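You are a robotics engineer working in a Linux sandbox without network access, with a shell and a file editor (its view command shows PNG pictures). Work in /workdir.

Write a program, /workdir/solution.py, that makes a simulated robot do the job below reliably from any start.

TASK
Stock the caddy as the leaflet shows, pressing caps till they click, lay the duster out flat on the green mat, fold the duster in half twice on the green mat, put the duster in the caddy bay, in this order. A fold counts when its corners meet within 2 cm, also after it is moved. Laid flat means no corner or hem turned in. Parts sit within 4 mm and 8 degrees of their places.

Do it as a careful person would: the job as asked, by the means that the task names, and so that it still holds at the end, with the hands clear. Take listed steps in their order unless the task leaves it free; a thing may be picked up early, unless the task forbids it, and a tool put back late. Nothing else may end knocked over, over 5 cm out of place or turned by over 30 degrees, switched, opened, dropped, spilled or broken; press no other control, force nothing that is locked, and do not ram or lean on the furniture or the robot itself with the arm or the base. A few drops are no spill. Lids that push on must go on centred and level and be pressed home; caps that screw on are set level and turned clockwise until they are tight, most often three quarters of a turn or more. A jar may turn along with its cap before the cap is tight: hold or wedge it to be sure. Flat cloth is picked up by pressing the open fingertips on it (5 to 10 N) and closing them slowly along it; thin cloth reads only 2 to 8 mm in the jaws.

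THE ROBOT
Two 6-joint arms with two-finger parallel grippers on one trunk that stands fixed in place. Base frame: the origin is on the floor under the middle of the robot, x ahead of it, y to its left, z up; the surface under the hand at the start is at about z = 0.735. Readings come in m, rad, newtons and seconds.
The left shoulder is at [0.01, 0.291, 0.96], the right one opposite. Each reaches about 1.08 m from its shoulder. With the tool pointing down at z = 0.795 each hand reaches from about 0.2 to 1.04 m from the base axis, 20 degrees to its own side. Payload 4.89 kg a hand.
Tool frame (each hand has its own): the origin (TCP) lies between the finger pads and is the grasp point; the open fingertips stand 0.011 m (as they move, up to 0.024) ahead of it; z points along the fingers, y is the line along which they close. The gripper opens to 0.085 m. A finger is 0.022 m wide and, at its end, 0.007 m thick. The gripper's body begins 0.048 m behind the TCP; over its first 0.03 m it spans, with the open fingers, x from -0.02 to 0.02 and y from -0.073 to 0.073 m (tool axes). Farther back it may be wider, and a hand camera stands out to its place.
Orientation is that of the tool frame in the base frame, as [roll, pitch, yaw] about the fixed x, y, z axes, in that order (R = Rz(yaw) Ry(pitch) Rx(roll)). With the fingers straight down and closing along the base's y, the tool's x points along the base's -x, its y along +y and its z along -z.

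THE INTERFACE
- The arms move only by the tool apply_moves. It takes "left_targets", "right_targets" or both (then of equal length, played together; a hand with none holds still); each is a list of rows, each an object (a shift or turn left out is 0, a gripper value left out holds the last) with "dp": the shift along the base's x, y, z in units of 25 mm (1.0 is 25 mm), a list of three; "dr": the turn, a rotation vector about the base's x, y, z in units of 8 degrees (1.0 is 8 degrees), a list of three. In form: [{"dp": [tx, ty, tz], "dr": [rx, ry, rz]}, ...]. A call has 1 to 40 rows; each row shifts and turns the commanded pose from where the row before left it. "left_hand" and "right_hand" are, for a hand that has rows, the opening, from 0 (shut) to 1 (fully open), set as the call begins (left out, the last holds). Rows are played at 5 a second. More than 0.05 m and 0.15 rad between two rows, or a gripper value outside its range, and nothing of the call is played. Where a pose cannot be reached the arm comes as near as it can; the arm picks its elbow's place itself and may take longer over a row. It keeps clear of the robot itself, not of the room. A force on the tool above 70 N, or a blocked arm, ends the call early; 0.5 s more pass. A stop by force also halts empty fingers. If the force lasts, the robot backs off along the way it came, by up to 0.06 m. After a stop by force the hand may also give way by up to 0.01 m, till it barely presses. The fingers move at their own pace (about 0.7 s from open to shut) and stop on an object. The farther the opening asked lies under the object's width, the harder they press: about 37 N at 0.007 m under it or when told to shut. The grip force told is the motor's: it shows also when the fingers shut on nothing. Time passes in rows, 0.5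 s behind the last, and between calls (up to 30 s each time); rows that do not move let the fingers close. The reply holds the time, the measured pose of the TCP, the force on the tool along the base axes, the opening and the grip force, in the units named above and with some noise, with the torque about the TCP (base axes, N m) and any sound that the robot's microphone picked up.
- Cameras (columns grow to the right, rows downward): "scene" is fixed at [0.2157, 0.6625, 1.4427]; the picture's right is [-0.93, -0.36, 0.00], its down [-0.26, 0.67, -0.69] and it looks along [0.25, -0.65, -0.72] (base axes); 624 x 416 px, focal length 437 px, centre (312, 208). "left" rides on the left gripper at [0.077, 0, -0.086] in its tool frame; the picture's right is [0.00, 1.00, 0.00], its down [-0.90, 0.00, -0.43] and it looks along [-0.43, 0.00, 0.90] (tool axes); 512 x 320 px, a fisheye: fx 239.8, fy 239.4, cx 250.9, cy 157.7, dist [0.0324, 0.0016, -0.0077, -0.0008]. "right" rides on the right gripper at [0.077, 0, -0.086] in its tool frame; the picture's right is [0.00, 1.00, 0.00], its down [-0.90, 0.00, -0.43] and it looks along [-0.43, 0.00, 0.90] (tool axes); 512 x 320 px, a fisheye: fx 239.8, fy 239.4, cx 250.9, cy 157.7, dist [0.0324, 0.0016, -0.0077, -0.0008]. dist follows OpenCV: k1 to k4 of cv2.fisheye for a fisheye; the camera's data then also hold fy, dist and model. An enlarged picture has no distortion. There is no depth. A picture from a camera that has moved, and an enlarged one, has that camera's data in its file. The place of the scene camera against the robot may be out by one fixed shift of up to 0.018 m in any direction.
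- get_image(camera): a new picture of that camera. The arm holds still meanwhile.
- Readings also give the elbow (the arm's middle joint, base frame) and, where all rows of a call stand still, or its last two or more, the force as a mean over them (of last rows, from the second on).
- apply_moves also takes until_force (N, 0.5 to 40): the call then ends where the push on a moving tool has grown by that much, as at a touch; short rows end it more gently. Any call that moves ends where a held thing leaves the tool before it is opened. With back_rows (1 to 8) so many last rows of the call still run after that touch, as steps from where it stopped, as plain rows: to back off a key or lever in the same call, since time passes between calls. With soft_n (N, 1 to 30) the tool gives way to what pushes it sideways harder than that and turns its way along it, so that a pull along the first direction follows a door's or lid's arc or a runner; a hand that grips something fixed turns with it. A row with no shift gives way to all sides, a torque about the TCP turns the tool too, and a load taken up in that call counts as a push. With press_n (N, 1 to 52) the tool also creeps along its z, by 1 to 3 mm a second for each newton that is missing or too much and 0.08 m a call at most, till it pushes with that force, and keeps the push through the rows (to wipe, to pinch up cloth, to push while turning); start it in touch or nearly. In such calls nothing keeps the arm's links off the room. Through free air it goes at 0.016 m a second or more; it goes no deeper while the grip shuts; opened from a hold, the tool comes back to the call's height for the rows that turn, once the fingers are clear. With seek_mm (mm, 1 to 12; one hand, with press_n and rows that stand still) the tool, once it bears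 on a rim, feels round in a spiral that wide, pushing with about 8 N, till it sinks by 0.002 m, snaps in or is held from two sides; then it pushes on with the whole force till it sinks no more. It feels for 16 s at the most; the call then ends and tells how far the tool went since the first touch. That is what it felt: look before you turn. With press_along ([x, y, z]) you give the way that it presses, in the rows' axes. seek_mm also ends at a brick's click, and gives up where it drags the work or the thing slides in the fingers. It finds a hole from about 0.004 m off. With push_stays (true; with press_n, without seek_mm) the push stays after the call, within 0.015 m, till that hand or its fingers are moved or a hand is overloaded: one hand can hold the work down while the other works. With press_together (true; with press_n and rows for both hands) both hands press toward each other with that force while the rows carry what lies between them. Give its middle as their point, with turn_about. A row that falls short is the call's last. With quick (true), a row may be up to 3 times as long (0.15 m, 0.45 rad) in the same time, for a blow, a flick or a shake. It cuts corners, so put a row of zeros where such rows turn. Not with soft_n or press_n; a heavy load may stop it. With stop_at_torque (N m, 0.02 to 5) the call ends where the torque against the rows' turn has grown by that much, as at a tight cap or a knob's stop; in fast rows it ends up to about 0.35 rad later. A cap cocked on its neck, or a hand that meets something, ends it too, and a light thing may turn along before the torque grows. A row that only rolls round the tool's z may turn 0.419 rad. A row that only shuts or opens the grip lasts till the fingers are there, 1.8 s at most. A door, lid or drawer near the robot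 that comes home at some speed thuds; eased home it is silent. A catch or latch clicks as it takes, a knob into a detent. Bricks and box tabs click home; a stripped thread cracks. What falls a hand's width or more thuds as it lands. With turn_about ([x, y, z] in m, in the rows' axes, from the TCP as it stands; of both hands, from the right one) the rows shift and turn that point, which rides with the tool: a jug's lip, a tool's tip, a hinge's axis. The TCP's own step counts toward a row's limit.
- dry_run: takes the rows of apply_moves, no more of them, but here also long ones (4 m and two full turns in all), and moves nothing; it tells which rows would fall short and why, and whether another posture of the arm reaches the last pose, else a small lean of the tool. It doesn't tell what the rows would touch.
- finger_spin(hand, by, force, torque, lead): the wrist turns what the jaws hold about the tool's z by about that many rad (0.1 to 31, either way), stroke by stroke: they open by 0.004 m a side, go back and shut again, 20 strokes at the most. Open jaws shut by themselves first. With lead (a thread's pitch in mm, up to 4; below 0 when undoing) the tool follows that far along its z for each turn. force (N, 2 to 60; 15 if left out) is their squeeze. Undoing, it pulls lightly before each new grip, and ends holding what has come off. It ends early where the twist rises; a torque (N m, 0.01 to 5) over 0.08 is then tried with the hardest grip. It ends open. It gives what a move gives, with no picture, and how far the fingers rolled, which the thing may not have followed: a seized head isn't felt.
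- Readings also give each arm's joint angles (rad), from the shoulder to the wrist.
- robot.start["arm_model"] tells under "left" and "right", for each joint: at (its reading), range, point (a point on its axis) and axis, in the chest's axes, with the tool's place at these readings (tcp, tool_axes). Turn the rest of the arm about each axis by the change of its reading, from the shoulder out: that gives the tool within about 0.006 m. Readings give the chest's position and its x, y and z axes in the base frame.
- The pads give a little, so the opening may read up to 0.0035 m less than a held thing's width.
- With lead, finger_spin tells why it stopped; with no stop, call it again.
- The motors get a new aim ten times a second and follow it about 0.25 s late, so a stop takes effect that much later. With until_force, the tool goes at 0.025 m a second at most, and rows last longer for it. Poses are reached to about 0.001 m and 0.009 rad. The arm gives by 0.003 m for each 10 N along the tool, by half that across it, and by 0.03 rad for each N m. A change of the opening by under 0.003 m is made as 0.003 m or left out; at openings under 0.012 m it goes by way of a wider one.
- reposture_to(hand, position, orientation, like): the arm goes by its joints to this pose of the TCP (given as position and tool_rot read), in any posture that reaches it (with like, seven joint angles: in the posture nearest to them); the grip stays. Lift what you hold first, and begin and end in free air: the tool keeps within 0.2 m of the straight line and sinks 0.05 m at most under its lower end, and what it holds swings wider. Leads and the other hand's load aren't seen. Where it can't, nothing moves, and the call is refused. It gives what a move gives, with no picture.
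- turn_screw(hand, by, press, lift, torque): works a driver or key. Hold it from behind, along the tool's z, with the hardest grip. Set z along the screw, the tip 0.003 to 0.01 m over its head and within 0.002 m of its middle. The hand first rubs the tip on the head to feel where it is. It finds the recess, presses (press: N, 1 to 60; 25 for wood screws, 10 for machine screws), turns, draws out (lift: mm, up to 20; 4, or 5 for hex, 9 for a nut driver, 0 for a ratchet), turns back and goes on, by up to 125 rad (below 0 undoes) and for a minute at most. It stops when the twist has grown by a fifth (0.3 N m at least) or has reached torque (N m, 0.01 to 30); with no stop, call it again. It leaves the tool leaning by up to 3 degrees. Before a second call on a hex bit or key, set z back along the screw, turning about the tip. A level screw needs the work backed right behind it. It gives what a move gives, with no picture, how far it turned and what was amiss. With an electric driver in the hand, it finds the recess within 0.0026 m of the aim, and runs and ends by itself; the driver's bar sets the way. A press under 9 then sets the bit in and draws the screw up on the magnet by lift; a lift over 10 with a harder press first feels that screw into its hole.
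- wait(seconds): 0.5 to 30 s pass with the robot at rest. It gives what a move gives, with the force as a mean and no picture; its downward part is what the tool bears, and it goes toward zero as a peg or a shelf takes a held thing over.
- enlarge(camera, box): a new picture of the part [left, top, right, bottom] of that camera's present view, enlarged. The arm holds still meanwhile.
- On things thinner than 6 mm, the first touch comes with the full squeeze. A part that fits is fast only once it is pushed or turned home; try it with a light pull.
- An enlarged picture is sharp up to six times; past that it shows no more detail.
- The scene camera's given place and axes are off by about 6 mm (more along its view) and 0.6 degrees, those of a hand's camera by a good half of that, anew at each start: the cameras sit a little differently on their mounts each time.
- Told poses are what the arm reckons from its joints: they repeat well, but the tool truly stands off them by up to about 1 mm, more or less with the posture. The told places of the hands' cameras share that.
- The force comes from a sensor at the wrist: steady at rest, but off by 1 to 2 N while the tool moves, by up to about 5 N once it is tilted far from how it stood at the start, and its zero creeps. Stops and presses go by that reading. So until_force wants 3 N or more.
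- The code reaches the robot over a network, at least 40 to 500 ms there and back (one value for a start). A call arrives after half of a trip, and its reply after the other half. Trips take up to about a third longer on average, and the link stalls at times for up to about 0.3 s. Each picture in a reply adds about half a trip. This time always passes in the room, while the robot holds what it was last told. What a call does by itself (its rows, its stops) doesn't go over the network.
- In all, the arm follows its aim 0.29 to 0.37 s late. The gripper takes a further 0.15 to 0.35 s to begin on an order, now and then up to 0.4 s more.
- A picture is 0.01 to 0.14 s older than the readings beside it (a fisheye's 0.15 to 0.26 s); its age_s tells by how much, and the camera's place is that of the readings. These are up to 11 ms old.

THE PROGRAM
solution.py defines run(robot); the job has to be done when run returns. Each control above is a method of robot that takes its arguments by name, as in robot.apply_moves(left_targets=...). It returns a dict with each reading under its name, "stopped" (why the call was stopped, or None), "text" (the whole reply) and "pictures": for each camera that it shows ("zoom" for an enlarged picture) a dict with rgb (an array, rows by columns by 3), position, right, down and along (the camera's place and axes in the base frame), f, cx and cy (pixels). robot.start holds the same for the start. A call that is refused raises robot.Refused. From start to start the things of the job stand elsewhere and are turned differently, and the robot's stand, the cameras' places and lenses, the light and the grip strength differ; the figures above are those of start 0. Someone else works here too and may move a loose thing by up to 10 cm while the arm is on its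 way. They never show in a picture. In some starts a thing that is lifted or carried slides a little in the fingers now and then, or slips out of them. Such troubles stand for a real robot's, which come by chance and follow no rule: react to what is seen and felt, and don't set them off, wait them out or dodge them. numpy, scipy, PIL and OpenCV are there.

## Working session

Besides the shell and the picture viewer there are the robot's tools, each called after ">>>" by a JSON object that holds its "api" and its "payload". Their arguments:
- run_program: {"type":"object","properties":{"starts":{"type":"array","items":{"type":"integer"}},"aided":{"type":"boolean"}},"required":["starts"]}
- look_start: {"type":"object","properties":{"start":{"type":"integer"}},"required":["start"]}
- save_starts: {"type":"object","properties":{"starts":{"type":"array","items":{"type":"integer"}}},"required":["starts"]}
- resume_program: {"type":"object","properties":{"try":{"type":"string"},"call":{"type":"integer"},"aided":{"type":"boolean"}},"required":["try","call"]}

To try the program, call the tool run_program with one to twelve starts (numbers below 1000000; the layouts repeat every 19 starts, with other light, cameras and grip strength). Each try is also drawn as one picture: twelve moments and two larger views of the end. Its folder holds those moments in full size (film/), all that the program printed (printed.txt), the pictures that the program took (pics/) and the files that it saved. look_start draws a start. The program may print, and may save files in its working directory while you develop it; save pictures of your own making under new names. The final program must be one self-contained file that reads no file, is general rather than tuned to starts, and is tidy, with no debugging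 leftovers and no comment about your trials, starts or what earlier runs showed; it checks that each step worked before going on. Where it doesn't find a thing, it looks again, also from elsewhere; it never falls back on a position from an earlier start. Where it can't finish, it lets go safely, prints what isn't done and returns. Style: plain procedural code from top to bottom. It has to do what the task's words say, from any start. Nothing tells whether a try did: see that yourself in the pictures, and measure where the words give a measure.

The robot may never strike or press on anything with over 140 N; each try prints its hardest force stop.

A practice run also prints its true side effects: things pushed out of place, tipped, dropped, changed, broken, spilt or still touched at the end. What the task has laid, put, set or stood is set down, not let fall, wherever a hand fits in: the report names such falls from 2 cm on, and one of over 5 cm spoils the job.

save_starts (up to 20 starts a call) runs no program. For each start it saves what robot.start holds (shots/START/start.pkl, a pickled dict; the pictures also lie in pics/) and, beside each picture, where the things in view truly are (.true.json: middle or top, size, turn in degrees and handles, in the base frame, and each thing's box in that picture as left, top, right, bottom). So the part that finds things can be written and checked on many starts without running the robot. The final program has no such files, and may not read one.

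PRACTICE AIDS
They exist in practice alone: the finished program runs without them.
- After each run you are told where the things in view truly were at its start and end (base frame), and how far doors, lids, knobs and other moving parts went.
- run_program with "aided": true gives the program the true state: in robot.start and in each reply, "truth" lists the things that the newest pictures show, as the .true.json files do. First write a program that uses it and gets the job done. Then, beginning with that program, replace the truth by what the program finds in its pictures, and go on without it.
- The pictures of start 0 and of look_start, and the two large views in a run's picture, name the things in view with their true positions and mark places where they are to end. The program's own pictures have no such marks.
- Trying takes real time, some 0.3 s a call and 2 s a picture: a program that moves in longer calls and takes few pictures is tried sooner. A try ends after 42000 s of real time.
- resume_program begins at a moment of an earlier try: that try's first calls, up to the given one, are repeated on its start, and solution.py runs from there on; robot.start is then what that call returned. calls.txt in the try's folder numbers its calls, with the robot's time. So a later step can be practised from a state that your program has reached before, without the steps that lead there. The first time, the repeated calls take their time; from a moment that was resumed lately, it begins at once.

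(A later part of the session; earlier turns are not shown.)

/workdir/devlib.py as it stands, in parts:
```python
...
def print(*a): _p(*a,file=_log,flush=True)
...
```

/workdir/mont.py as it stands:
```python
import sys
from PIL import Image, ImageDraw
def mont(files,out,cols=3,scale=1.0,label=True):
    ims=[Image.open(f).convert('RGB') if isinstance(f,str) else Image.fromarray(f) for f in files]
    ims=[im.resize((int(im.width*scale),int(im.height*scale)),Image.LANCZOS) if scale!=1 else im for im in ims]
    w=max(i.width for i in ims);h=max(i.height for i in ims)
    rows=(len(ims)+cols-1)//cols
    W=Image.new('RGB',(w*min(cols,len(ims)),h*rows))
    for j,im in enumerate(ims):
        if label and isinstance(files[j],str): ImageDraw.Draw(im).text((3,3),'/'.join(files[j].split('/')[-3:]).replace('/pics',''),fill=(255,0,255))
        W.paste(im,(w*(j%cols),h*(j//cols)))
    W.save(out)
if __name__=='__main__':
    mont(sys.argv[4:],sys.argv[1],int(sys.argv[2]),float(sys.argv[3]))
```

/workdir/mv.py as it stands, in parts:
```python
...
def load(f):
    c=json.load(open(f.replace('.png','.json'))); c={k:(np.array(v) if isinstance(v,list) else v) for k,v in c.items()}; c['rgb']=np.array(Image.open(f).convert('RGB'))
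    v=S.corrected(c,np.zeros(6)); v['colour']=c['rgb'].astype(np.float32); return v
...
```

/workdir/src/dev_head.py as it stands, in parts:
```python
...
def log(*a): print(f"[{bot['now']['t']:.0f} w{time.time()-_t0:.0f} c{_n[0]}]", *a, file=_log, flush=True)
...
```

```bash
cd /workdir && cat plans.py steps.sh lg.sh sv.py; ./steps.sh 057 | cut -c1-600; ls runs | tail -20; du -sh runs; df -h . | tail -1
```

```text
import sys,glob,re,cv2,numpy as np
# plans.py cols size RUN[:from-to] ... -> v/b.png : cropped plan views
cols,size=int(sys.argv[1]),int(sys.argv[2]); tiles=[]
for a in sys.argv[3:]:
    r,_,rg=a.partition(':'); lo,hi=(map(int,rg.split('-')) if rg else (0,99999))
    fs=sorted(glob.glob(f'runs/{r}/plan_*.png'),key=lambda f:int(re.findall(r'(\d+)\.png',f)[0]))
    for f in fs:
        n=int(re.findall(r'(\d+)\.png',f)[0])
        if not lo<=n<=hi: continue
        im=cv2.resize(cv2.imread(f)[70:530,70:530],(size,size),interpolation=cv2.INTER_AREA)
        cv2.putText(im,f"{r.split('start')[1]}:{n}",(3,14),0,0.5,(255,255,255),1); tiles.append(im)
while len(tiles)%cols: tiles.append(np.zeros_like(tiles[0]))
cv2.imwrite('v/b.png',np.vstack([np.hstack(tiles[i:i+cols]) for i in range(0,len(tiles),cols)]))
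#!/bin/bash
# steps.sh RUNPREFIX : one line per start with the duster steps
for d in runs/$1*; do echo -n "${d##*start}: "; python3 - $d <<'P'
import sys,re
out=[];share=''
for l in open(sys.argv[1]+'/log.txt'):
    m=re.match(r'\[(\d+) w(\d+) c(\d+)\] (.*)',l)
    if not m: continue
    t=re.sub(r'np\.float64\(([^)]*)\)',r'\1',m[4]); w=t.split(); last=m
    if t.startswith('folded?'): share=w[3].lstrip('0')
    elif w[0]=='STAGE': out.append(f"|c{m[3]} {share} S{w[1]}")
    elif w[0]=='pinched': out.append('p'+','.join(str(round(float(x)*1e4)) for x in re.findall(r'\[([0-9., ]+)\]',t)[0].split(',')))
    elif w[0]=='span': out.append('sp'+w[1][2:])
    elif w[0]=='edge': out.append(w[2])
    elif w[0]=='corner': out.append(w[3][0]+str(round(float(w[2])*1e3)))
    elif w[0]=='scooped': out.append('s'+w[1][0].upper()+str(round(float(w[-1])*1e4)))
    elif w[0] in('STOP','TROUBLE','DONE','FAILED'): out.append(w[0]+m[3])
    elif w[0]=='SPREAD': out.append('SPREAD'+w[1])
print(' '.join(out),f"t{last[1]} w{int(last[2])//60}m")
P
done
#!/bin/bash
# lg.sh RUNGLOB PATTERN [maxlines]
for d in runs/$1*; do echo "== $d"; grep -E "$2" $d/log.txt | sed -E 's/np.False_/U/g; s/np.True_/L/g; s/np.float(64|32)//g; s/array//g; s/ +/ /g; s/\[ /[/g; s/ \]/]/g; s/^\[([0-9]+) w[0-9]+ (c[0-9]+)\]/\2/' | cut -c1-${W:-170} | tail -${3:-60}; done
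import sys,pickle,cv2,numpy as np
from mont import mont
# sv.py cols size RUN:n,n,n RUN:n ...
cols,size=int(sys.argv[1]),int(sys.argv[2]); ims=[]
for a in sys.argv[3:]:
    run,ns=a.split(':')
    for n in ns.split(','):
        d=pickle.load(open(f'runs/{run}/views/{int(n):03d}.pkl','rb')); im=cv2.resize(cv2.imdecode(d['png'],1),(size,size),interpolation=cv2.INTER_AREA)
        cv2.putText(im,run.split('start')[-1]+':'+n,(4,14),0,0.45,(255,0,255),1); ims.append(im)
mont(ims,'v/b.png',cols)
21: |c365 .22 S0 p55 |c403 .32 S0 p23 STOP430 p0 |c452 .34 S0 p23 |c490 .3 S0 p23 p35 sp23 |c539 .52 S0 flip p0,35 |c561 .51 S0 flip p23,29 sp268 |c592 .36 S0 same p43,49 |c614 .38 S0 flip p41,32 |c636 .35 S0 p41 p29 sp325 |c685 .44 S0 same p35,35 |c707 .38 S0 p41 p20 sp339 |c756 .43 S0 flip p35,23 |c778 .44 S0 p29 p9 sp424 |c833 .41 S0 p20 p23 sp367 |c881 .38 S0 flip p32,43 |c903 .37 S0 p64 p20 sp364 |c952 .48 S0 flip p23,23 sp207 |c983 .83 S0 flip p23,23 sp253 |c1013 .95 S0 d20 d5 d5 d9 |c1051 .96 S0 t1811 w119m
26: |c407 .25 S0 p33 |c445 .32 S0 STOP456 p0 |c468 .32 S0 p20 p23 sp289 |c517 .55 S0 flip p17,26 STOP533 sp221 |c545 .31 S0 p33 p0 |c594 .44 S0 p83 p23 sp342 |c643 .44 S0 same p112,36 |c671 .31 S0 p36 p26 sp265 |c719 .45 S0 flip p13,20 STOP735 sp241 |c747 .32 S0 p23 |c785 .38 S0 flip p36,23 |c811 .34 S0 same p36,23 |c837 .35 S0 same p63,23 |c863 .36 S0 flip p40,33 |c889 .34 S0 p26 p20 sp345 |c938 .41 S0 flip p20,33 sp263 |c969 .42 S0 flip p26,23 sp201 |c1000 .34 S0 same p76,43 |c1022 .36 S0 t1736 w118m
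27: |c380 .21 S0 p40 |c418 .32 S0 p29 p32 sp324 |c467 .43 S0 flip p32,77 sp167 |c498 .89 S0 flip p19,29 sp226 |c528 .96 S0 d17 d10 w23 |c557 .99 S0 d9 d11 w23 |c585 .99 S0 flip STOP594 p29,19 sp259 |c615 .98 S0 d21 w21 |c636 .98 S0 d18 d12 |c660 .99 S1 p24,24 |c703 .5 S2 STOP712 sR51 |c722 .43 S0 flip STOP731 TROUBLE731 STOP734 FAILED734 STOP735 t1200 w60m
29: |c386 .22 S0 p109 p0 |c435 .39 S0 flip p25,31 sp294 |c466 .49 S0 p93 p19 sp37 |c515 .46 S0 p81 p0 |c564 .29 S0 p28 p9 sp426 |c619 .35 S0 same p28,37 |c647 .35 S0 flip p12,87 |c675 .33 S0 flip STOP687 p28,68 |c703 .31 S0 p81 |c740 .29 S0 p19 p19 sp37 |c789 .55 S0 flip p28,19 sp206 |c820 .84 S0 flip p19,25 sp248 |c850 .98 S0 d11 d5 d9 w12 |c885 .99 S1 p25,25 |c913 .5 S0 same p25,28 sp239 |c944 .5 S0 flip p25,25 sp201 |c975 .89 S0 flip p28,19 sp248 |c1005 .97 S0 d10 d12 d12 |c1036 .98 S0 d14 w15 |c1056 .98 S1 p25,25 |c1099 .5 S2 sR19 sL15 |c1133 .48 S2 sR25 sL31 |c1178 .24 S3 sR37 |c1208 .25 
30: |c374 .18 S0 p41 p0 |c423 .31 S0 p0 |c446 .31 S0 p19 |c484 .37 S0 flip p0,22 |c510 .36 S0 flip STOP520 p11,70 |c536 .36 S0 flip p19,19 sp253 |c567 .46 S0 flip p59,30 |c589 .48 S0 p30 p30 sp363 |c638 .46 S0 flip p92,15 |c660 .46 S0 flip p19,44 |c682 .44 S0 same p41,37 |c704 .44 S0 flip p19,41 |c726 .44 S0 p22 p0 |c775 .32 S0 p44 |c813 .37 S0 flip p104,33 |c839 .37 S0 p30 |c877 .36 S0 flip STOP889 p48,19 |c903 .35 S0 flip p22,11 STOP919 sp286 |c932 .22 S0 p41 p22 sp291 |c981 .41 S0 flip p33,44 |c1003 .41 S0 t1829 w119m
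31: |c369 .17 S0 p26 p29 sp373 |c418 .54 S0 flip p13,26 sp224 STOP440 |c451 .48 S0 same p77,26 |c473 .48 S0 p29 p19 sp361 |c522 .49 S0 p13 STOP535 |c540 .21 S0 p32 |c578 .22 S0 p29 p77 sp355 |c627 .43 S0 p19 p51 sp397 |c676 .4 S0 p45 |c714 .18 S0 p29 p32 sp36 |c763 .49 S0 flip p29,38 sp209 |c794 .74 S0 same p26,32 sp21 |c824 .92 S0 flip p29,38 sp236 |c854 .89 S0 flip p26,29 sp263 |c884 .96 S0 d6 w19 |c903 .97 S0 d18 w29 |c924 .98 S0 d6 w24 |c943 .96 S0 same p29,19 sp269 |c973 .97 S0 STOP983 t1900 w119m
34: STOP76 FAILED235 t275 w6m
36: STOP137 |c406 .22 S0 p40 p32 sp279 |c455 .56 S0 flip p24,40 |c477 .54 S0 flip p32,20 sp173 |c508 .52 S0 same p28,20 sp361 STOP531 |c544 .42 S0 flip p36,32 |c570 .4 S0 p28 p20 sp369 |c619 .45 S0 p36 |c657 .28 S0 p32 |c695 .21 S0 p36 |c733 .22 S0 p68 |c771 .21 S0 p28 |c809 .23 S0 p116 |c847 .24 S0 p24 |c885 .24 S0 p44 |c923 .22 S0 t1816 w119m
42: |c534 .17 S0 p29 |c572 .42 S0 flip p33,24 sp234 |c603 .48 S0 flip STOP612 p24,29 sp234 |c634 .75 S0 same p29,24 sp238 |c664 .87 S0 flip p24,20 sp257 |c694 .98 S1 p24,24 |c737 .5 S2 sR29 sL9 |c771 .47 S2 sR29 sL0 |c805 .46 S0 same p24,20 sp218 |c836 .53 S0 flip p59,0 |c858 .46 S0 same p24,20 sp169 |c889 .48 S0 flip p0,48 |c911 .48 S0 p44 p20 sp294 |c960 .46 S0 flip p24,15 STOP976 sp231 |c989 .32 S0 STOP1033 t1960 w122m
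44: |c423 .21 S0 p85 |c461 .49 S0 p12 STOP476 |c485 .34 S0 p21 p23 sp356 |c534 .48 S0 flip p28,28 sp195 |c566 .45 S0 p23 p0 |c615 .31 S0 p37 |c653 .39 S0 p23 p0 |c702 .28 S0 p39 |c740 .38 S0 p23 |c778 .4 S0 flip p32,23 sp311 |c810 .39 S0 p37 |c848 .24 S0 p16 p7 STOP881 |c892 .28 S0 p23 |c930 .29 S0 p21 p21 sp354 |c979 .38 S0 flip p32,16 sp192 |c1011 .43 S0 flip p23,23 sp241 |c1042 .35 S0 same p48,21 |c1065 .34 S0 same p76,28 |c1091 .35 S0 p23 p0 |c1140 .42 S0 t1879 w122m
51: |c369 .22 S0 p36 p23 sp354 |c419 .26 S0 p23 p27 sp339 |c469 .52 S0 flip p23,97 sp183 |c502 .71 S0 same p27,27 sp224 |c533 .92 S0 d8 d5 w19 |c560 .93 S0 flip p23,21 sp268 |c591 .99 S0 d13 d9 |c614 .99 S0 d10 d9 |c637 .99 S1 p23,27 |c680 .5 S2 sR23 sL97 |c714 .48 S2 sR23 sL40 STOP738 |c754 .45 S0 same p32,23 sp23 |c786 .52 S0 flip STOP799 p0,13 |c808 .49 S0 flip p32,23 sp238 |c840 .5 S0 same p40,27 |c868 .43 S0 p21 p21 sp333 |c918 .47 S0 flip p27,27 sp222 |c950 .93 S0 d13 d12 d12 w36 |c993 .97 S0 t2037 w117m
52: STOP76 FAILED422 t538 w12m
056_start0
056_start22
056_start23
056_start25
056_start32
056_start33
056_start35
056_start37
057_start21
057_start26
057_start27
057_start29
057_start30
057_start31
057_start34
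057_start36
057_start42
057_start44
057_start51
057_start52
3.5G	runs
/dev/vda        252G  5.0G   77G   7% /
```

```bash
cd /workdir && python3 plans.py 8 230 057_start26 && python3 -c "
import pickle,glob
f=sorted(glob.glob('runs/057_start26/views/*.pkl'))[-1]
d=pickle.load(open(f,'rb'));print(d['truth']['duster'])"
```

```text
{'name': 'duster', 'centre': [0.572, 0.179, 0.745], 'corners': [[0.451, 0.16, 0.738], [0.588, 0.042, 0.762], [0.654, 0.311, 0.748], [0.47, 0.261, 0.745]], 'top_z': 0.784, 'own_corners': [[0.47, 0.261, 0.745], [0.57, 0.045, 0.746], [0.451, 0.16, 0.738], [0.59, 0.313, 0.758]], 'lies_open': 0.43}
```

View /workdir/v/b.png

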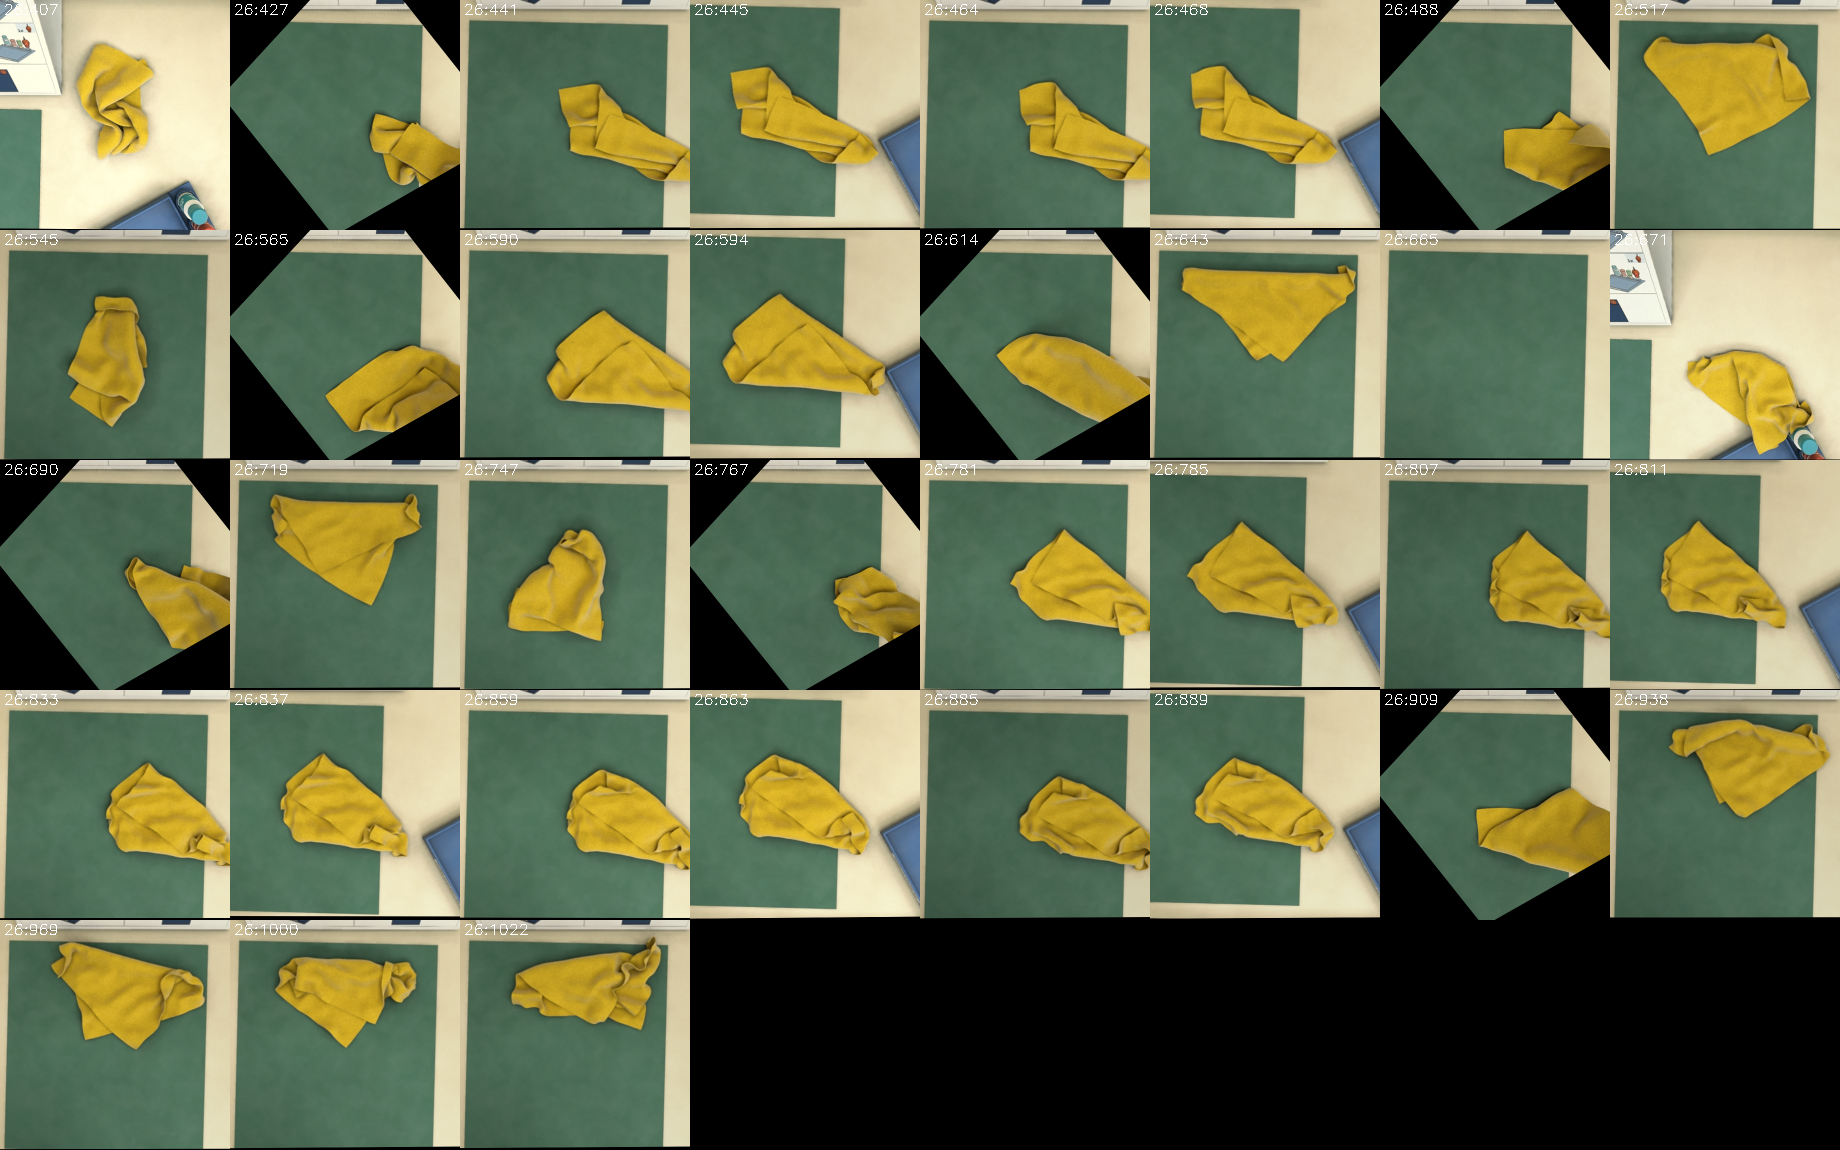

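```bash
cd /workdir && python3 plans.py 10 190 057_start21 057_start36 
```

```text
(no output)
```

View /workdir/v/b.png

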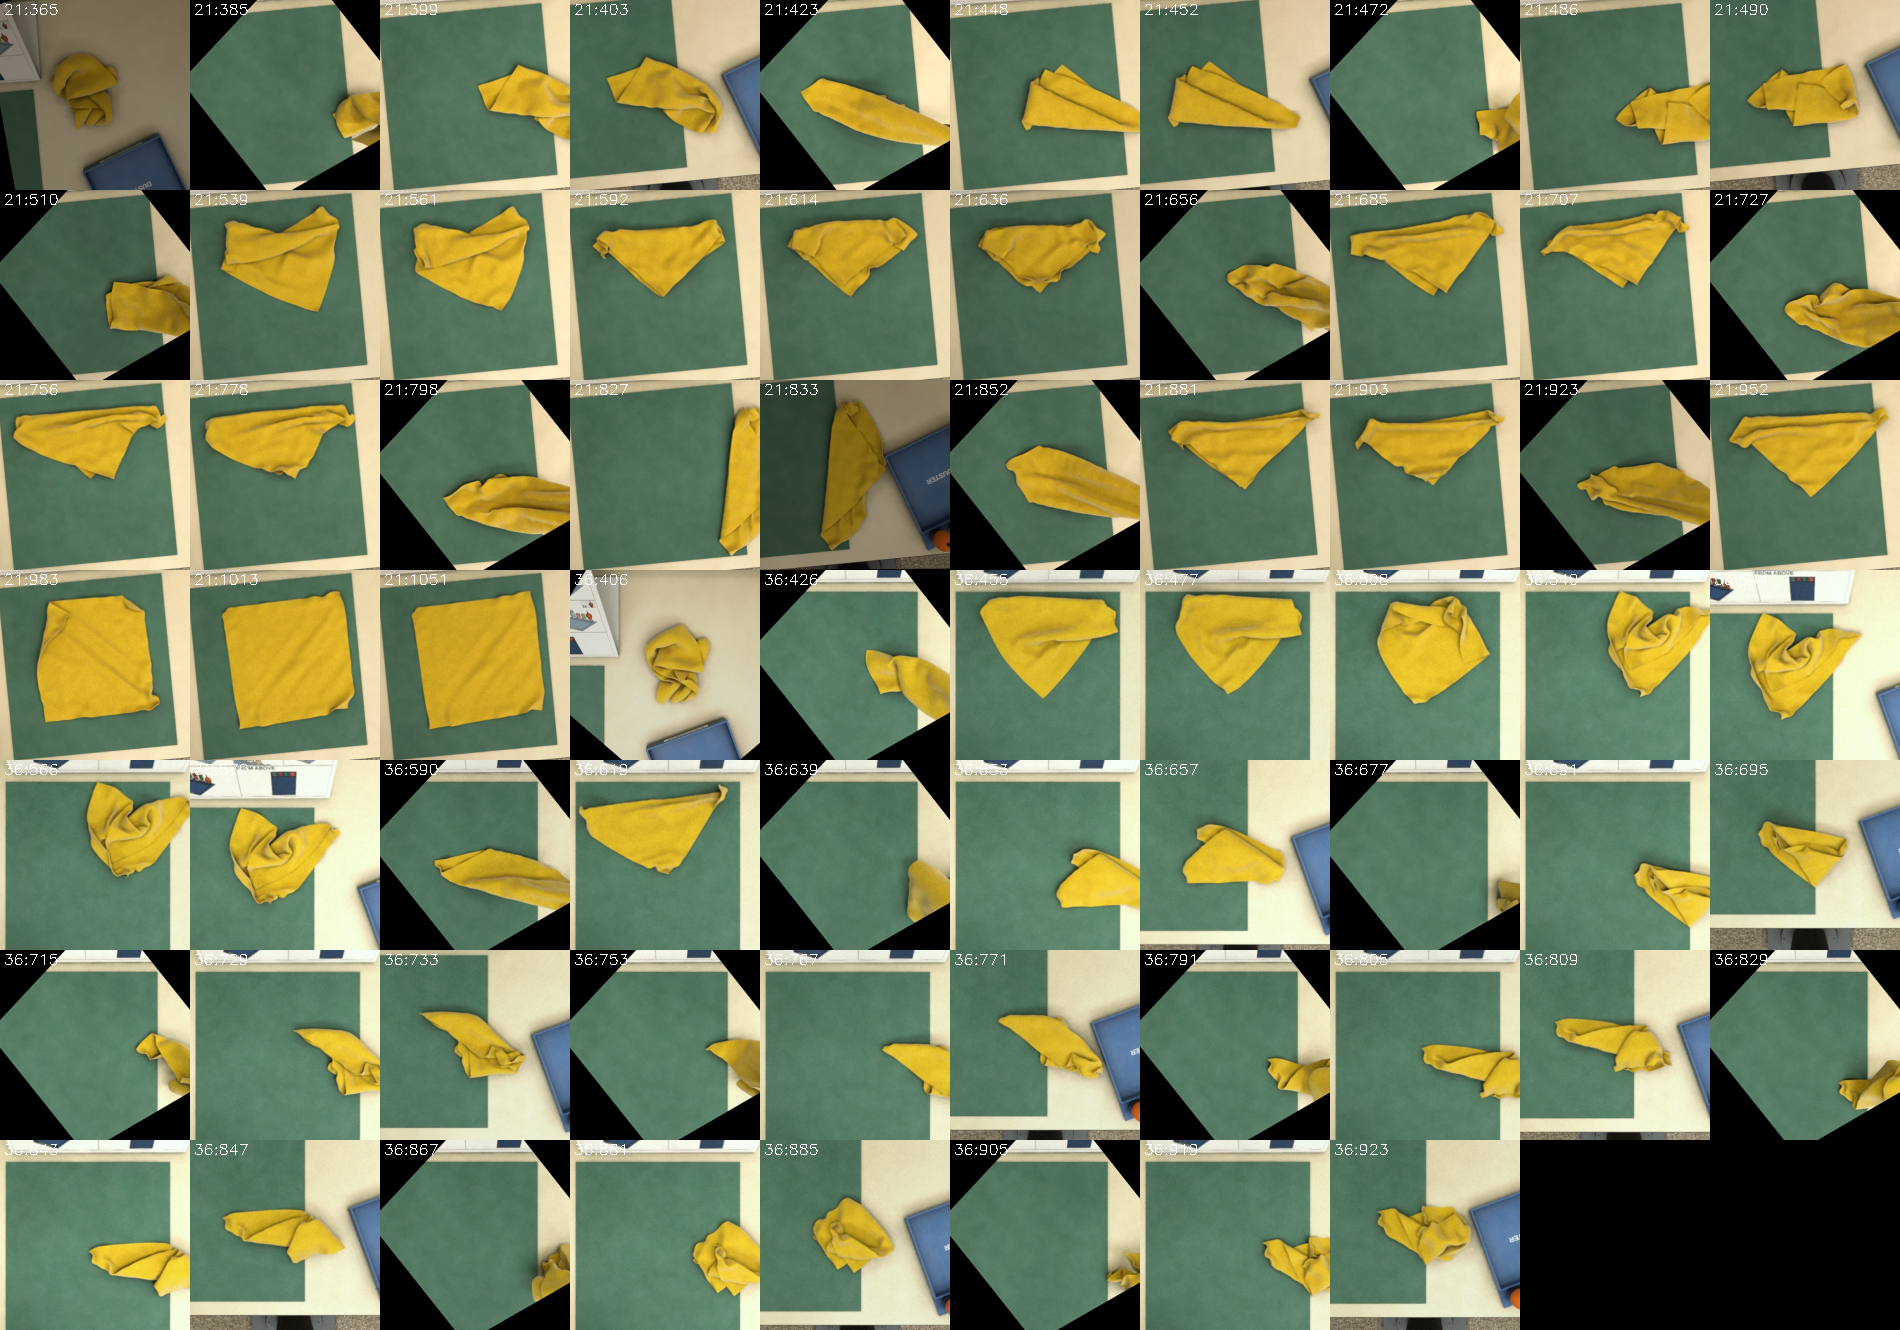

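```bash
cd /workdir && W=150 ./lg.sh 057_start36 "T trails|T view|pinched|lever" 400 | awk '{c=substr($1,2)+0; if (c>=615 && c<=800) print}' | uniq -f1; python3 sv.py 5 380 057_start36:619,639,657,677,695,715,733,753,771,809
```

```text
c619 T view 0.47 0.776 [[684, 47, 755], [474, 165, 753], [608, 372, 738], [484, 183, 738]]
c624 lever [('r', (4.2), 0, (1.9), (0.0))]
c630 pinched ['right'] [0.0036] [0.7642]
c640 T trails 0.13 0.932 [[-18, -21, -193], [-15, 4, -28], [-68, 40, -185], [3, 17, -21]]
c653 T view 0.3 0.774 [[519, 109, 772], [411, -90, 736], [409, 120, 738], [434, -69, 739]]
c662 lever [('r', (4.1), 28, (3.2), (0.0))]
c668 pinched ['right'] [0.0032] [0.7663]
c678 T trails 0.09 0.919 [[8, 9, -24], [-19, 29, -193], [-8, 43, -111], [-19, 25, -178]]
c691 T view 0.22 0.781 [[447, -77, 773], [470, 128, 739], [421, 44, 759], [460, 83, 763]]
c700 lever [('r', (4.1), -18, (2.8), (0.0))]
c706 pinched ['right'] [0.0036] [0.7675]
c716 T trails 0.15 0.914 [[-18, -40, -192], [0, 42, -33], [78, 105, -180], [-9, 11, -35]]
c729 T view 0.24 0.78 [[472, 67, 742], [436, -34, 776], [553, 154, 752], [424, -71, 753]]
c738 lever [('r', (2.6), -13, (3.7), (0.0))]
c744 pinched ['right'] [0.0068] [0.7669]
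c754 T trails 0.13 0.929 [[48, -38, -182], [-4, 21, -12], [78, 107, -190], [-22, 5, -31]]
c767 T view 0.23 0.781 [[504, 11, 747], [382, -84, 781], [506, 109, 748], [380, -100, 747]]
c776 lever [('r', (1.7), -46, (4.4), (0.0))]
c782 pinched ['right'] [0.0028] [0.7677]
c792 T trails 0.15 0.927 [[53, 127, -184], [-66, -3, -99], [-45, 15, -105], [-19, 11, -106]]
```

View /workdir/v/b.png

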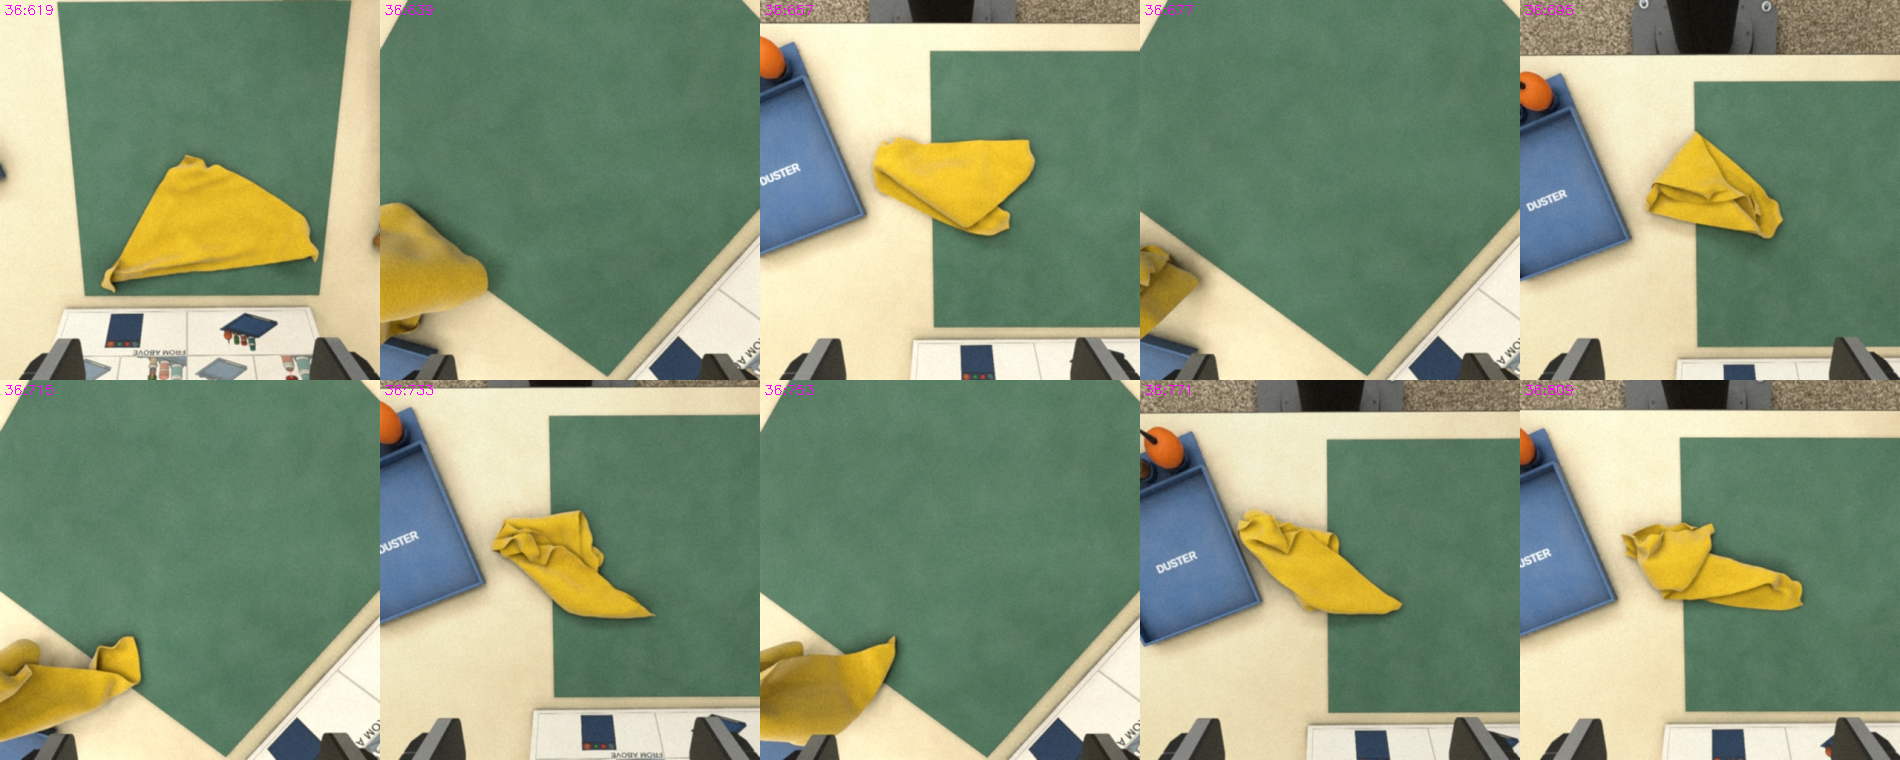

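```bash
cd /workdir && cat > lev.py <<'E'
import glob,re,sys,numpy as np
rows=[]
for d in sorted(glob.glob(f'runs/{sys.argv[1]}*')):
    lev=None; share=0
    for l in open(d+'/log.txt'):
        l=re.sub(r'np\.float64\(([^)]*)\)',r'\1',l)
        if 'folded?' in l: share=float(l.split('share')[1].split()[0])
        if ' lever ' in l: lev=eval(l.split('lever')[1])
        if 'pinched' in l and lev:
            g=eval(re.findall(r'\[[0-9., ]+\]',l.split('pinched')[1])[0])
            for e,x in zip(lev,g): rows.append((d[-2:],l.split(']')[0].split()[-1],len(g),share,*e,round(x*1e4)))
            lev=None
for r in rows:
    if r[-1]<18: print(r)
for h in 'lr':
    for nm,f in (('flat',lambda r:r[3]>0.7),('other',lambda r:r[3]<=0.7)):
        print(h,nm,[(r[6],r[-1]) for r in sorted(rows,key=lambda r:r[6]) if r[4]==h and f(r)][::1 if nm=='flat' else 3])
E
python3 lev.py 057
```

```text
('21', 'c434', 1, 0.32, 'l', 10.4, -1, 1.3, 0.0, 0)
('21', 'c552', 2, 0.52, 'r', 6.3, -24, 0.8, 0.0, 0)
('21', 'c809', 1, 0.44, 'l', 5.8, -1, 1.3, 0.0, 9)
('26', 'c456', 1, 0.32, 'r', 4.4, -15, 1.4, 0.0, 0)
('26', 'c530', 2, 0.55, 'r', 4.6, 7, 0.6, 0.0, 17)
('26', 'c576', 1, 0.31, 'l', 2.6, 10, 0.8, 0.0, 0)
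('26', 'c732', 2, 0.45, 'r', 8.2, -16, 0.5, 0.0, 13)
('29', 'c417', 1, 0.22, 'l', 4.6, -15, 1.6, 0.0, 0)
('29', 'c546', 1, 0.46, 'l', 9.0, 10, 1.6, 0.0, 0)
('29', 'c595', 1, 0.29, 'l', 4.4, -27, 1.6, 0.0, 9)
('29', 'c660', 2, 0.35, 'r', 6.6, -7, 0.3, 0.0, 12)
('30', 'c405', 1, 0.18, 'l', 0.0, -20, 7.4, 0.0, 0)
('30', 'c434', 1, 0.31, 'r', 4.7, 22, 2.0, 0.0, 0)
('30', 'c497', 2, 0.37, 'r', 6.6, 2, -0.7, 0.0, 0)
('30', 'c523', 2, 0.36, 'r', 2.8, 43, 1.1, 0.0, 11)
('30', 'c651', 2, 0.46, 'l', 6.1, -28, 1.5, 0.0, 15)
('30', 'c757', 1, 0.44, 'l', 3.5, -28, 12.0, 0.0, 0)
('30', 'c916', 2, 0.35, 'l', 8.5, 10, 0.7, 0.0, 11)
('31', 'c431', 2, 0.54, 'r', 7.3, 18, 0.6, 0.0, 13)
('31', 'c533', 1, 0.49, 'r', 6.1, -6, 2.0, 0.0, 13)
('42', 'c849', 2, 0.53, 'l', 3.9, 21, 1.0, 0.0, 0)
('42', 'c902', 2, 0.48, 'r', 3.2, 29, 1.5, 0.0, 0)
('42', 'c973', 2, 0.46, 'l', 4.5, 55, 0.7, 0.0, 15)
('44', 'c472', 1, 0.49, 'r', 3.7, 4, 1.6, 0.0, 12)
('44', 'c597', 1, 0.45, 'l', 4.6, 30, 2.1, 0.0, 0)
('44', 'c684', 1, 0.39, 'l', 5.2, 29, 2.4, 0.0, 0)
('44', 'c859', 1, 0.24, 'r', -0.4, 66, 6.8, 0.0, 16)
('44', 'c879', 1, 0.24, 'l', 0.1, 35, 7.9, 0.0, 7)
('44', 'c992', 2, 0.38, 'l', 0.4, -12, 6.6, 0.0, 16)
('44', 'c1122', 1, 0.35, 'l', 2.9, -20, 1.8, 0.0, 0)
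('51', 'c799', 2, 0.52, 'r', 3.7, 8, 1.1, 0.0, 0)
('51', 'c799', 2, 0.52, 'l', 4.2, -14, 1.3, 0.0, 13)
l flat [(-44, 25), (-26, 23), (-26, 27), (-25, 32), (-22, 20), (-18, 29), (-6, 19), (3, 24), (3, 25), (5, 21), (6, 25), (14, 19), (18, 29), (19, 24), (30, 24), (41, 38), (43, 19), (66, 27)]
l other [(-47, 20), (-30, 27), (-27, 32), (-24, 23), (-20, 23), (-19, 37), (-16, 33), (-15, 44), (-12, 16), (-11, 23), (-7, 77), (-3, 41), (0, 23), (1, 23), (3, 33), (5, 23), (6, 23), (7, 20), (8, 19), (10, 29), (10, 0), (11, 20), (12, 19), (14, 40), (18, 49), (19, 48), (21, 30), (22, 29), (25, 26), (28, 29), (29, 0), (33, 70), (36, 20), (55, 15), (160, 35)]
r flat [(-40, 28), (-31, 29), (-30, 26), (-30, 27), (-24, 29), (-6, 25), (-2, 25), (-1, 23), (7, 24), (13, 24), (27, 29), (28, 26), (30, 29), (31, 24), (39, 23), (40, 23), (45, 19), (49, 19)]
r other [(-58, 81), (-48, 40), (-45, 92), (-34, 41), (-27, 24), (-25, 112), (-21, 29), (-20, 59), (-19, 63), (-19, 76), (-18, 36), (-17, 93), (-16, 13), (-16, 23), (-13, 37), (-12, 77), (-10, 27), (-7, 41), (-6, 24), (-5, 24), (-4, 24), (-3, 23), (-1, 29), (0, 36), (4, 40), (5, 104), (7, 17), (7, 32), (9, 23), (9, 28), (10, 28), (11, 48), (13, 33), (13, 19), (15, 21), (17, 45), (22, 0), (23, 26), (27, 36), (29, 22), (37, 20), (38, 22), (43, 30), (46, 33), (66, 16)]
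```

```bash
cd /workdir && W=330 ./lg.sh 057_start27 "." 400 | awk '{c=substr($1,2)+0; if ((c>=660 && c<=675) || c>=722) print}' | cut -c1-330; grep -E "^ *(66[1-6]|72[3-9]|73[0-5])\b" runs/057_start27/calls.txt | cut -c1-260; ls runs/057_start27/film
```

```text
c660 T view 1.0 0.753 [[673, 420, 738], [675, 132, 738], [383, 121, 738], [381, 407, 753]]
c660 folded? 0 share 0.99 [-2. -1. 1. 2.] [4. 3. 11. 2.] -2 7
c660 STAGE 1 0
c665 lever [('r', (7.9), 13, (1.6), (0.0)), ('l', (3.8), 3, (1.1), (0.0))]
c671 pinched ['right', 'left'] [0.0024, 0.0024] [0.764, 0.7642]
c722 T view 0.5 0.755 [[666, 327, 741], [666, 320, 741], [373, 328, 744], [376, 319, 755]]
c722 folded? 2 share 0.43
c722 folded? 2 share 0.43
c722 folded? 1 share 0.43 [-6. -1. -37. -36.] [4. 0. 7. 4.] -2 4
c722 folded? 0 share 0.43
c722 STAGE 0 0
c722 edges [(0.74, [0.66, 0.32], [0.41, 0.33]), (0.98, [0.41, 0.19], [0.67, 0.18])]
c723 edge lay flip [(0.014), (0.014)] [(-0.8), (0.8)]
c728 lever [('r', (5.2), -32, (1.4), (0.0)), ('l', (4.8), -2, (1.2), (0.0))]
c729 TXT the left forearm leant on something, up to 67 N
c729 TXT hardest press of base, trunk or arm so far: 67 N
c730 TXT the left forearm leant on something, up to 68 N
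c730 TXT hardest press of base, trunk or arm so far: 67 N
c731 STOP stopped in row 1 (right hand): the arm was blocked (hand on the other arm); the commanded pose is now the measured one
c731 TXT the left forearm leant on something, up to 71 N
c731 TXT hardest press of base, trunk or arm so far: 74 N
c731 TROUBLE solution.py", line 1179, in pinch
c732 TXT the left forearm leant on something, up to 17 N
c732 TXT hardest press of base, trunk or arm so far: 74 N
c733 TXT the left forearm leant on something, up to 20 N
c733 TXT hardest press of base, trunk or arm so far: 74 N
c734 STOP stopped in row 2 (right hand): the arm was blocked; the commanded pose is now the measured one
c734 TXT left hand out of reach, approached as far as the arm can: row 2 (row 2: the arm would meet the other arm; short by 0.023 m and 0.0 rad)
c734 TXT the right wrist leant on something, up to 42 N
c734 TXT hardest press of base, trunk or arm so far: 74 N
c734 FAILED "solution.py", line 1786, in run
c735 STOP stopped in row 1 (left hand): the arm was blocked (arm near the other arm); the commanded pose is now the measured one
c735 TXT hardest press of base, trunk or arm so far: 74 N
661 1057.4 s dry_run
662 1062.0 s apply_moves
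663 1063.8 s apply_moves
664 1065.5 s apply_moves
665 1066.7 s apply_moves
666 1069.0 s apply_moves
723 1182.0 s dry_run
724 1182.1 s dry_run
725 1186.9 s apply_moves
726 1188.4 s apply_moves
727 1190.1 s apply_moves
728 1191.3 s apply_moves
729 1192.8 s apply_moves
730 1194.1 s apply_moves
731 1195.2 s apply_moves
732 1196.8 s apply_moves
733 1199.2 s apply_moves
734 1200.5 s apply_moves
735 1201.3 s apply_moves
00_0s.png
01_50s.png
02_89s.png
03_149s.png
04_215s.png
05_334s.png
06_465s.png
07_639s.png
08_722s.png
09_871s.png
10_1000s.png
11_1201s.png
```

View /workdir/runs/057_start27/film/11_1201s.png

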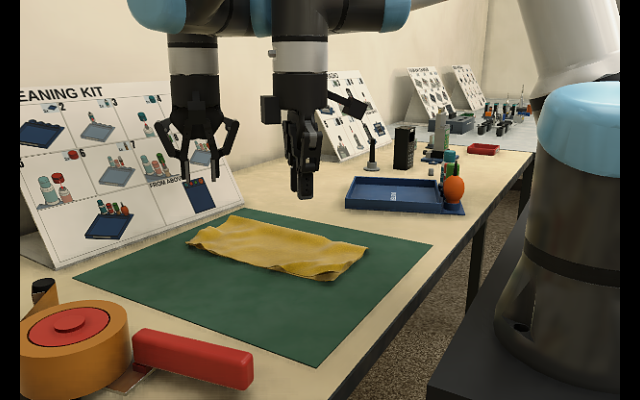

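```bash
cd /workdir && ls shots | head -30 | tr '\n' ' '; python3 -c "
import pickle,numpy as np
np.set_printoptions(precision=3,suppress=True,linewidth=200)
d=pickle.load(open('shots/0/start.pkl','rb'))
for h in ('left','right'):
    m=d['arm_model'][h]
    for k,v in m.items():
        if k=='joints':
            for j in v: print(j)
        else: print(k,v)
"; grep -l "leant" runs/05*/log.txt
```

```text
0 1 10 11 12 13 14 15 16 17 18 2 3 4 5 6 7 8 9 at [0.3728, 0.24539, 0.0, 1.57272, 1.81811, 1.57149, 0.37298]
range [[-2.96706, 2.96706], [-1.65806, 1.95477], [0.0, 0.0], [0.03491, 2.86234], [-1.15192, 4.76475], [-2.96706, 2.96706], [-3.05433, 3.05433]]
point [[0.06, 0.42, 0.0], [0.0098, 0.2915, 0.0], [0.0098, 0.2915, 0.0], [0.1536, 0.3759, 0.4123], [0.5076, 0.2375, 0.3163], [0.4613, 0.1192, 0.3163], [0.5545, 0.0829, 0.2163]]
axis [[0.0, 0.0, -1.0], [0.3641, 0.9313, 0.0], [0.0, 0.0, 0.0], [0.3641, 0.9313, 0.0], [-0.3641, -0.9313, 0.0], [0.9313, -0.3641, 0.0], [-0.0002, -0.0006, 1.0]]
slides [False, False, False, False, False, False, False]
tcp [0.5545, 0.0829, 0.0743]
tool_axes [[-1.0, -0.0003, -0.0002], [-0.0003, 1.0, 0.0006], [0.0002, 0.0006, -1.0]]
at [-0.514, -0.00227, 0.0, 1.85563, 1.85354, 1.5708, -0.51435]
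range [[-2.96706, 2.96706], [-1.65806, 1.95477], [0.0, 0.0], [0.03491, 2.86234], [-1.15192, 4.76475], [-2.96706, 2.96706], [-3.05433, 3.05433]]
point [[0.06, -0.42, 0.0], [0.1278, -0.2998, 0.0], [0.1278, -0.2998, 0.0], [0.0626, -0.4134, 0.425], [0.3904, -0.5985, 0.3157], [0.4529, -0.4879, 0.3157], [0.54, -0.5371, 0.2157]]
axis [[0.0, 0.0, 1.0], [0.4916, 0.8708, 0.0], [0.0, 0.0, 0.0], [0.4916, 0.8708, 0.0], [-0.4916, -0.8708, 0.0], [-0.8708, 0.4916, -0.0001], [0.0001, 0.0, -1.0]]
slides [False, False, False, False, False, False, False]
tcp [0.54, -0.5371, 0.0736]
tool_axes [[-1.0, -0.0003, -0.0001], [-0.0003, 1.0, 0.0], [0.0001, 0.0, -1.0]]
runs/057_start27/log.txt
```

```bash
cd /workdir && python3 plans.py 7 270 057_start31:794-980 057_start27:498-660 057_start29:820-1060 057_start51:502-640; python3 - <<'E'
import json,glob
for i in range(19):
    t=json.load(open(glob.glob(f'/workdir/shots/{i}/pics/*scene.true.json')[0]))
    t=t if isinstance(t,list) else t.get('things',t)
    for x in t:
        if 'mat' in x['name'].split(): print(i,x.get('top') or x.get('centre'),x.get('yaw'),end='; ')
E
```

```text
0 [0.458, 0.171, 0.737] -86.0; 1 [0.624, 0.196, 0.737] -87.0; 2 [0.515, 0.222, 0.737] -85.0; 3 [0.505, 0.19, 0.737] -84.0; 4 [0.465, 0.179, 0.737] -89.0; 5 [0.609, 0.227, 0.737] -94.0; 6 [0.484, 0.338, 0.737] -84.0; 7 [0.455, 0.22, 0.737] -91.0; 8 [0.502, 0.304, 0.737] -90.0; 9 [0.544, 0.23, 0.737] -86.0; 10 [0.593, 0.134, 0.737] -91.0; 11 [0.537, 0.274, 0.737] -93.0; 12 [0.587, 0.231, 0.737] -91.0; 13 [0.612, 0.288, 0.737] -84.0; 14 [0.603, 0.316, 0.737] -88.0; 15 [0.58, 0.242, 0.737] -84.0; 16 [0.533, 0.199, 0.737] -95.0; 17 [0.486, 0.192, 0.737] -90.0; 18 [0.653, 0.189, 0.737] -93.0; 
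```

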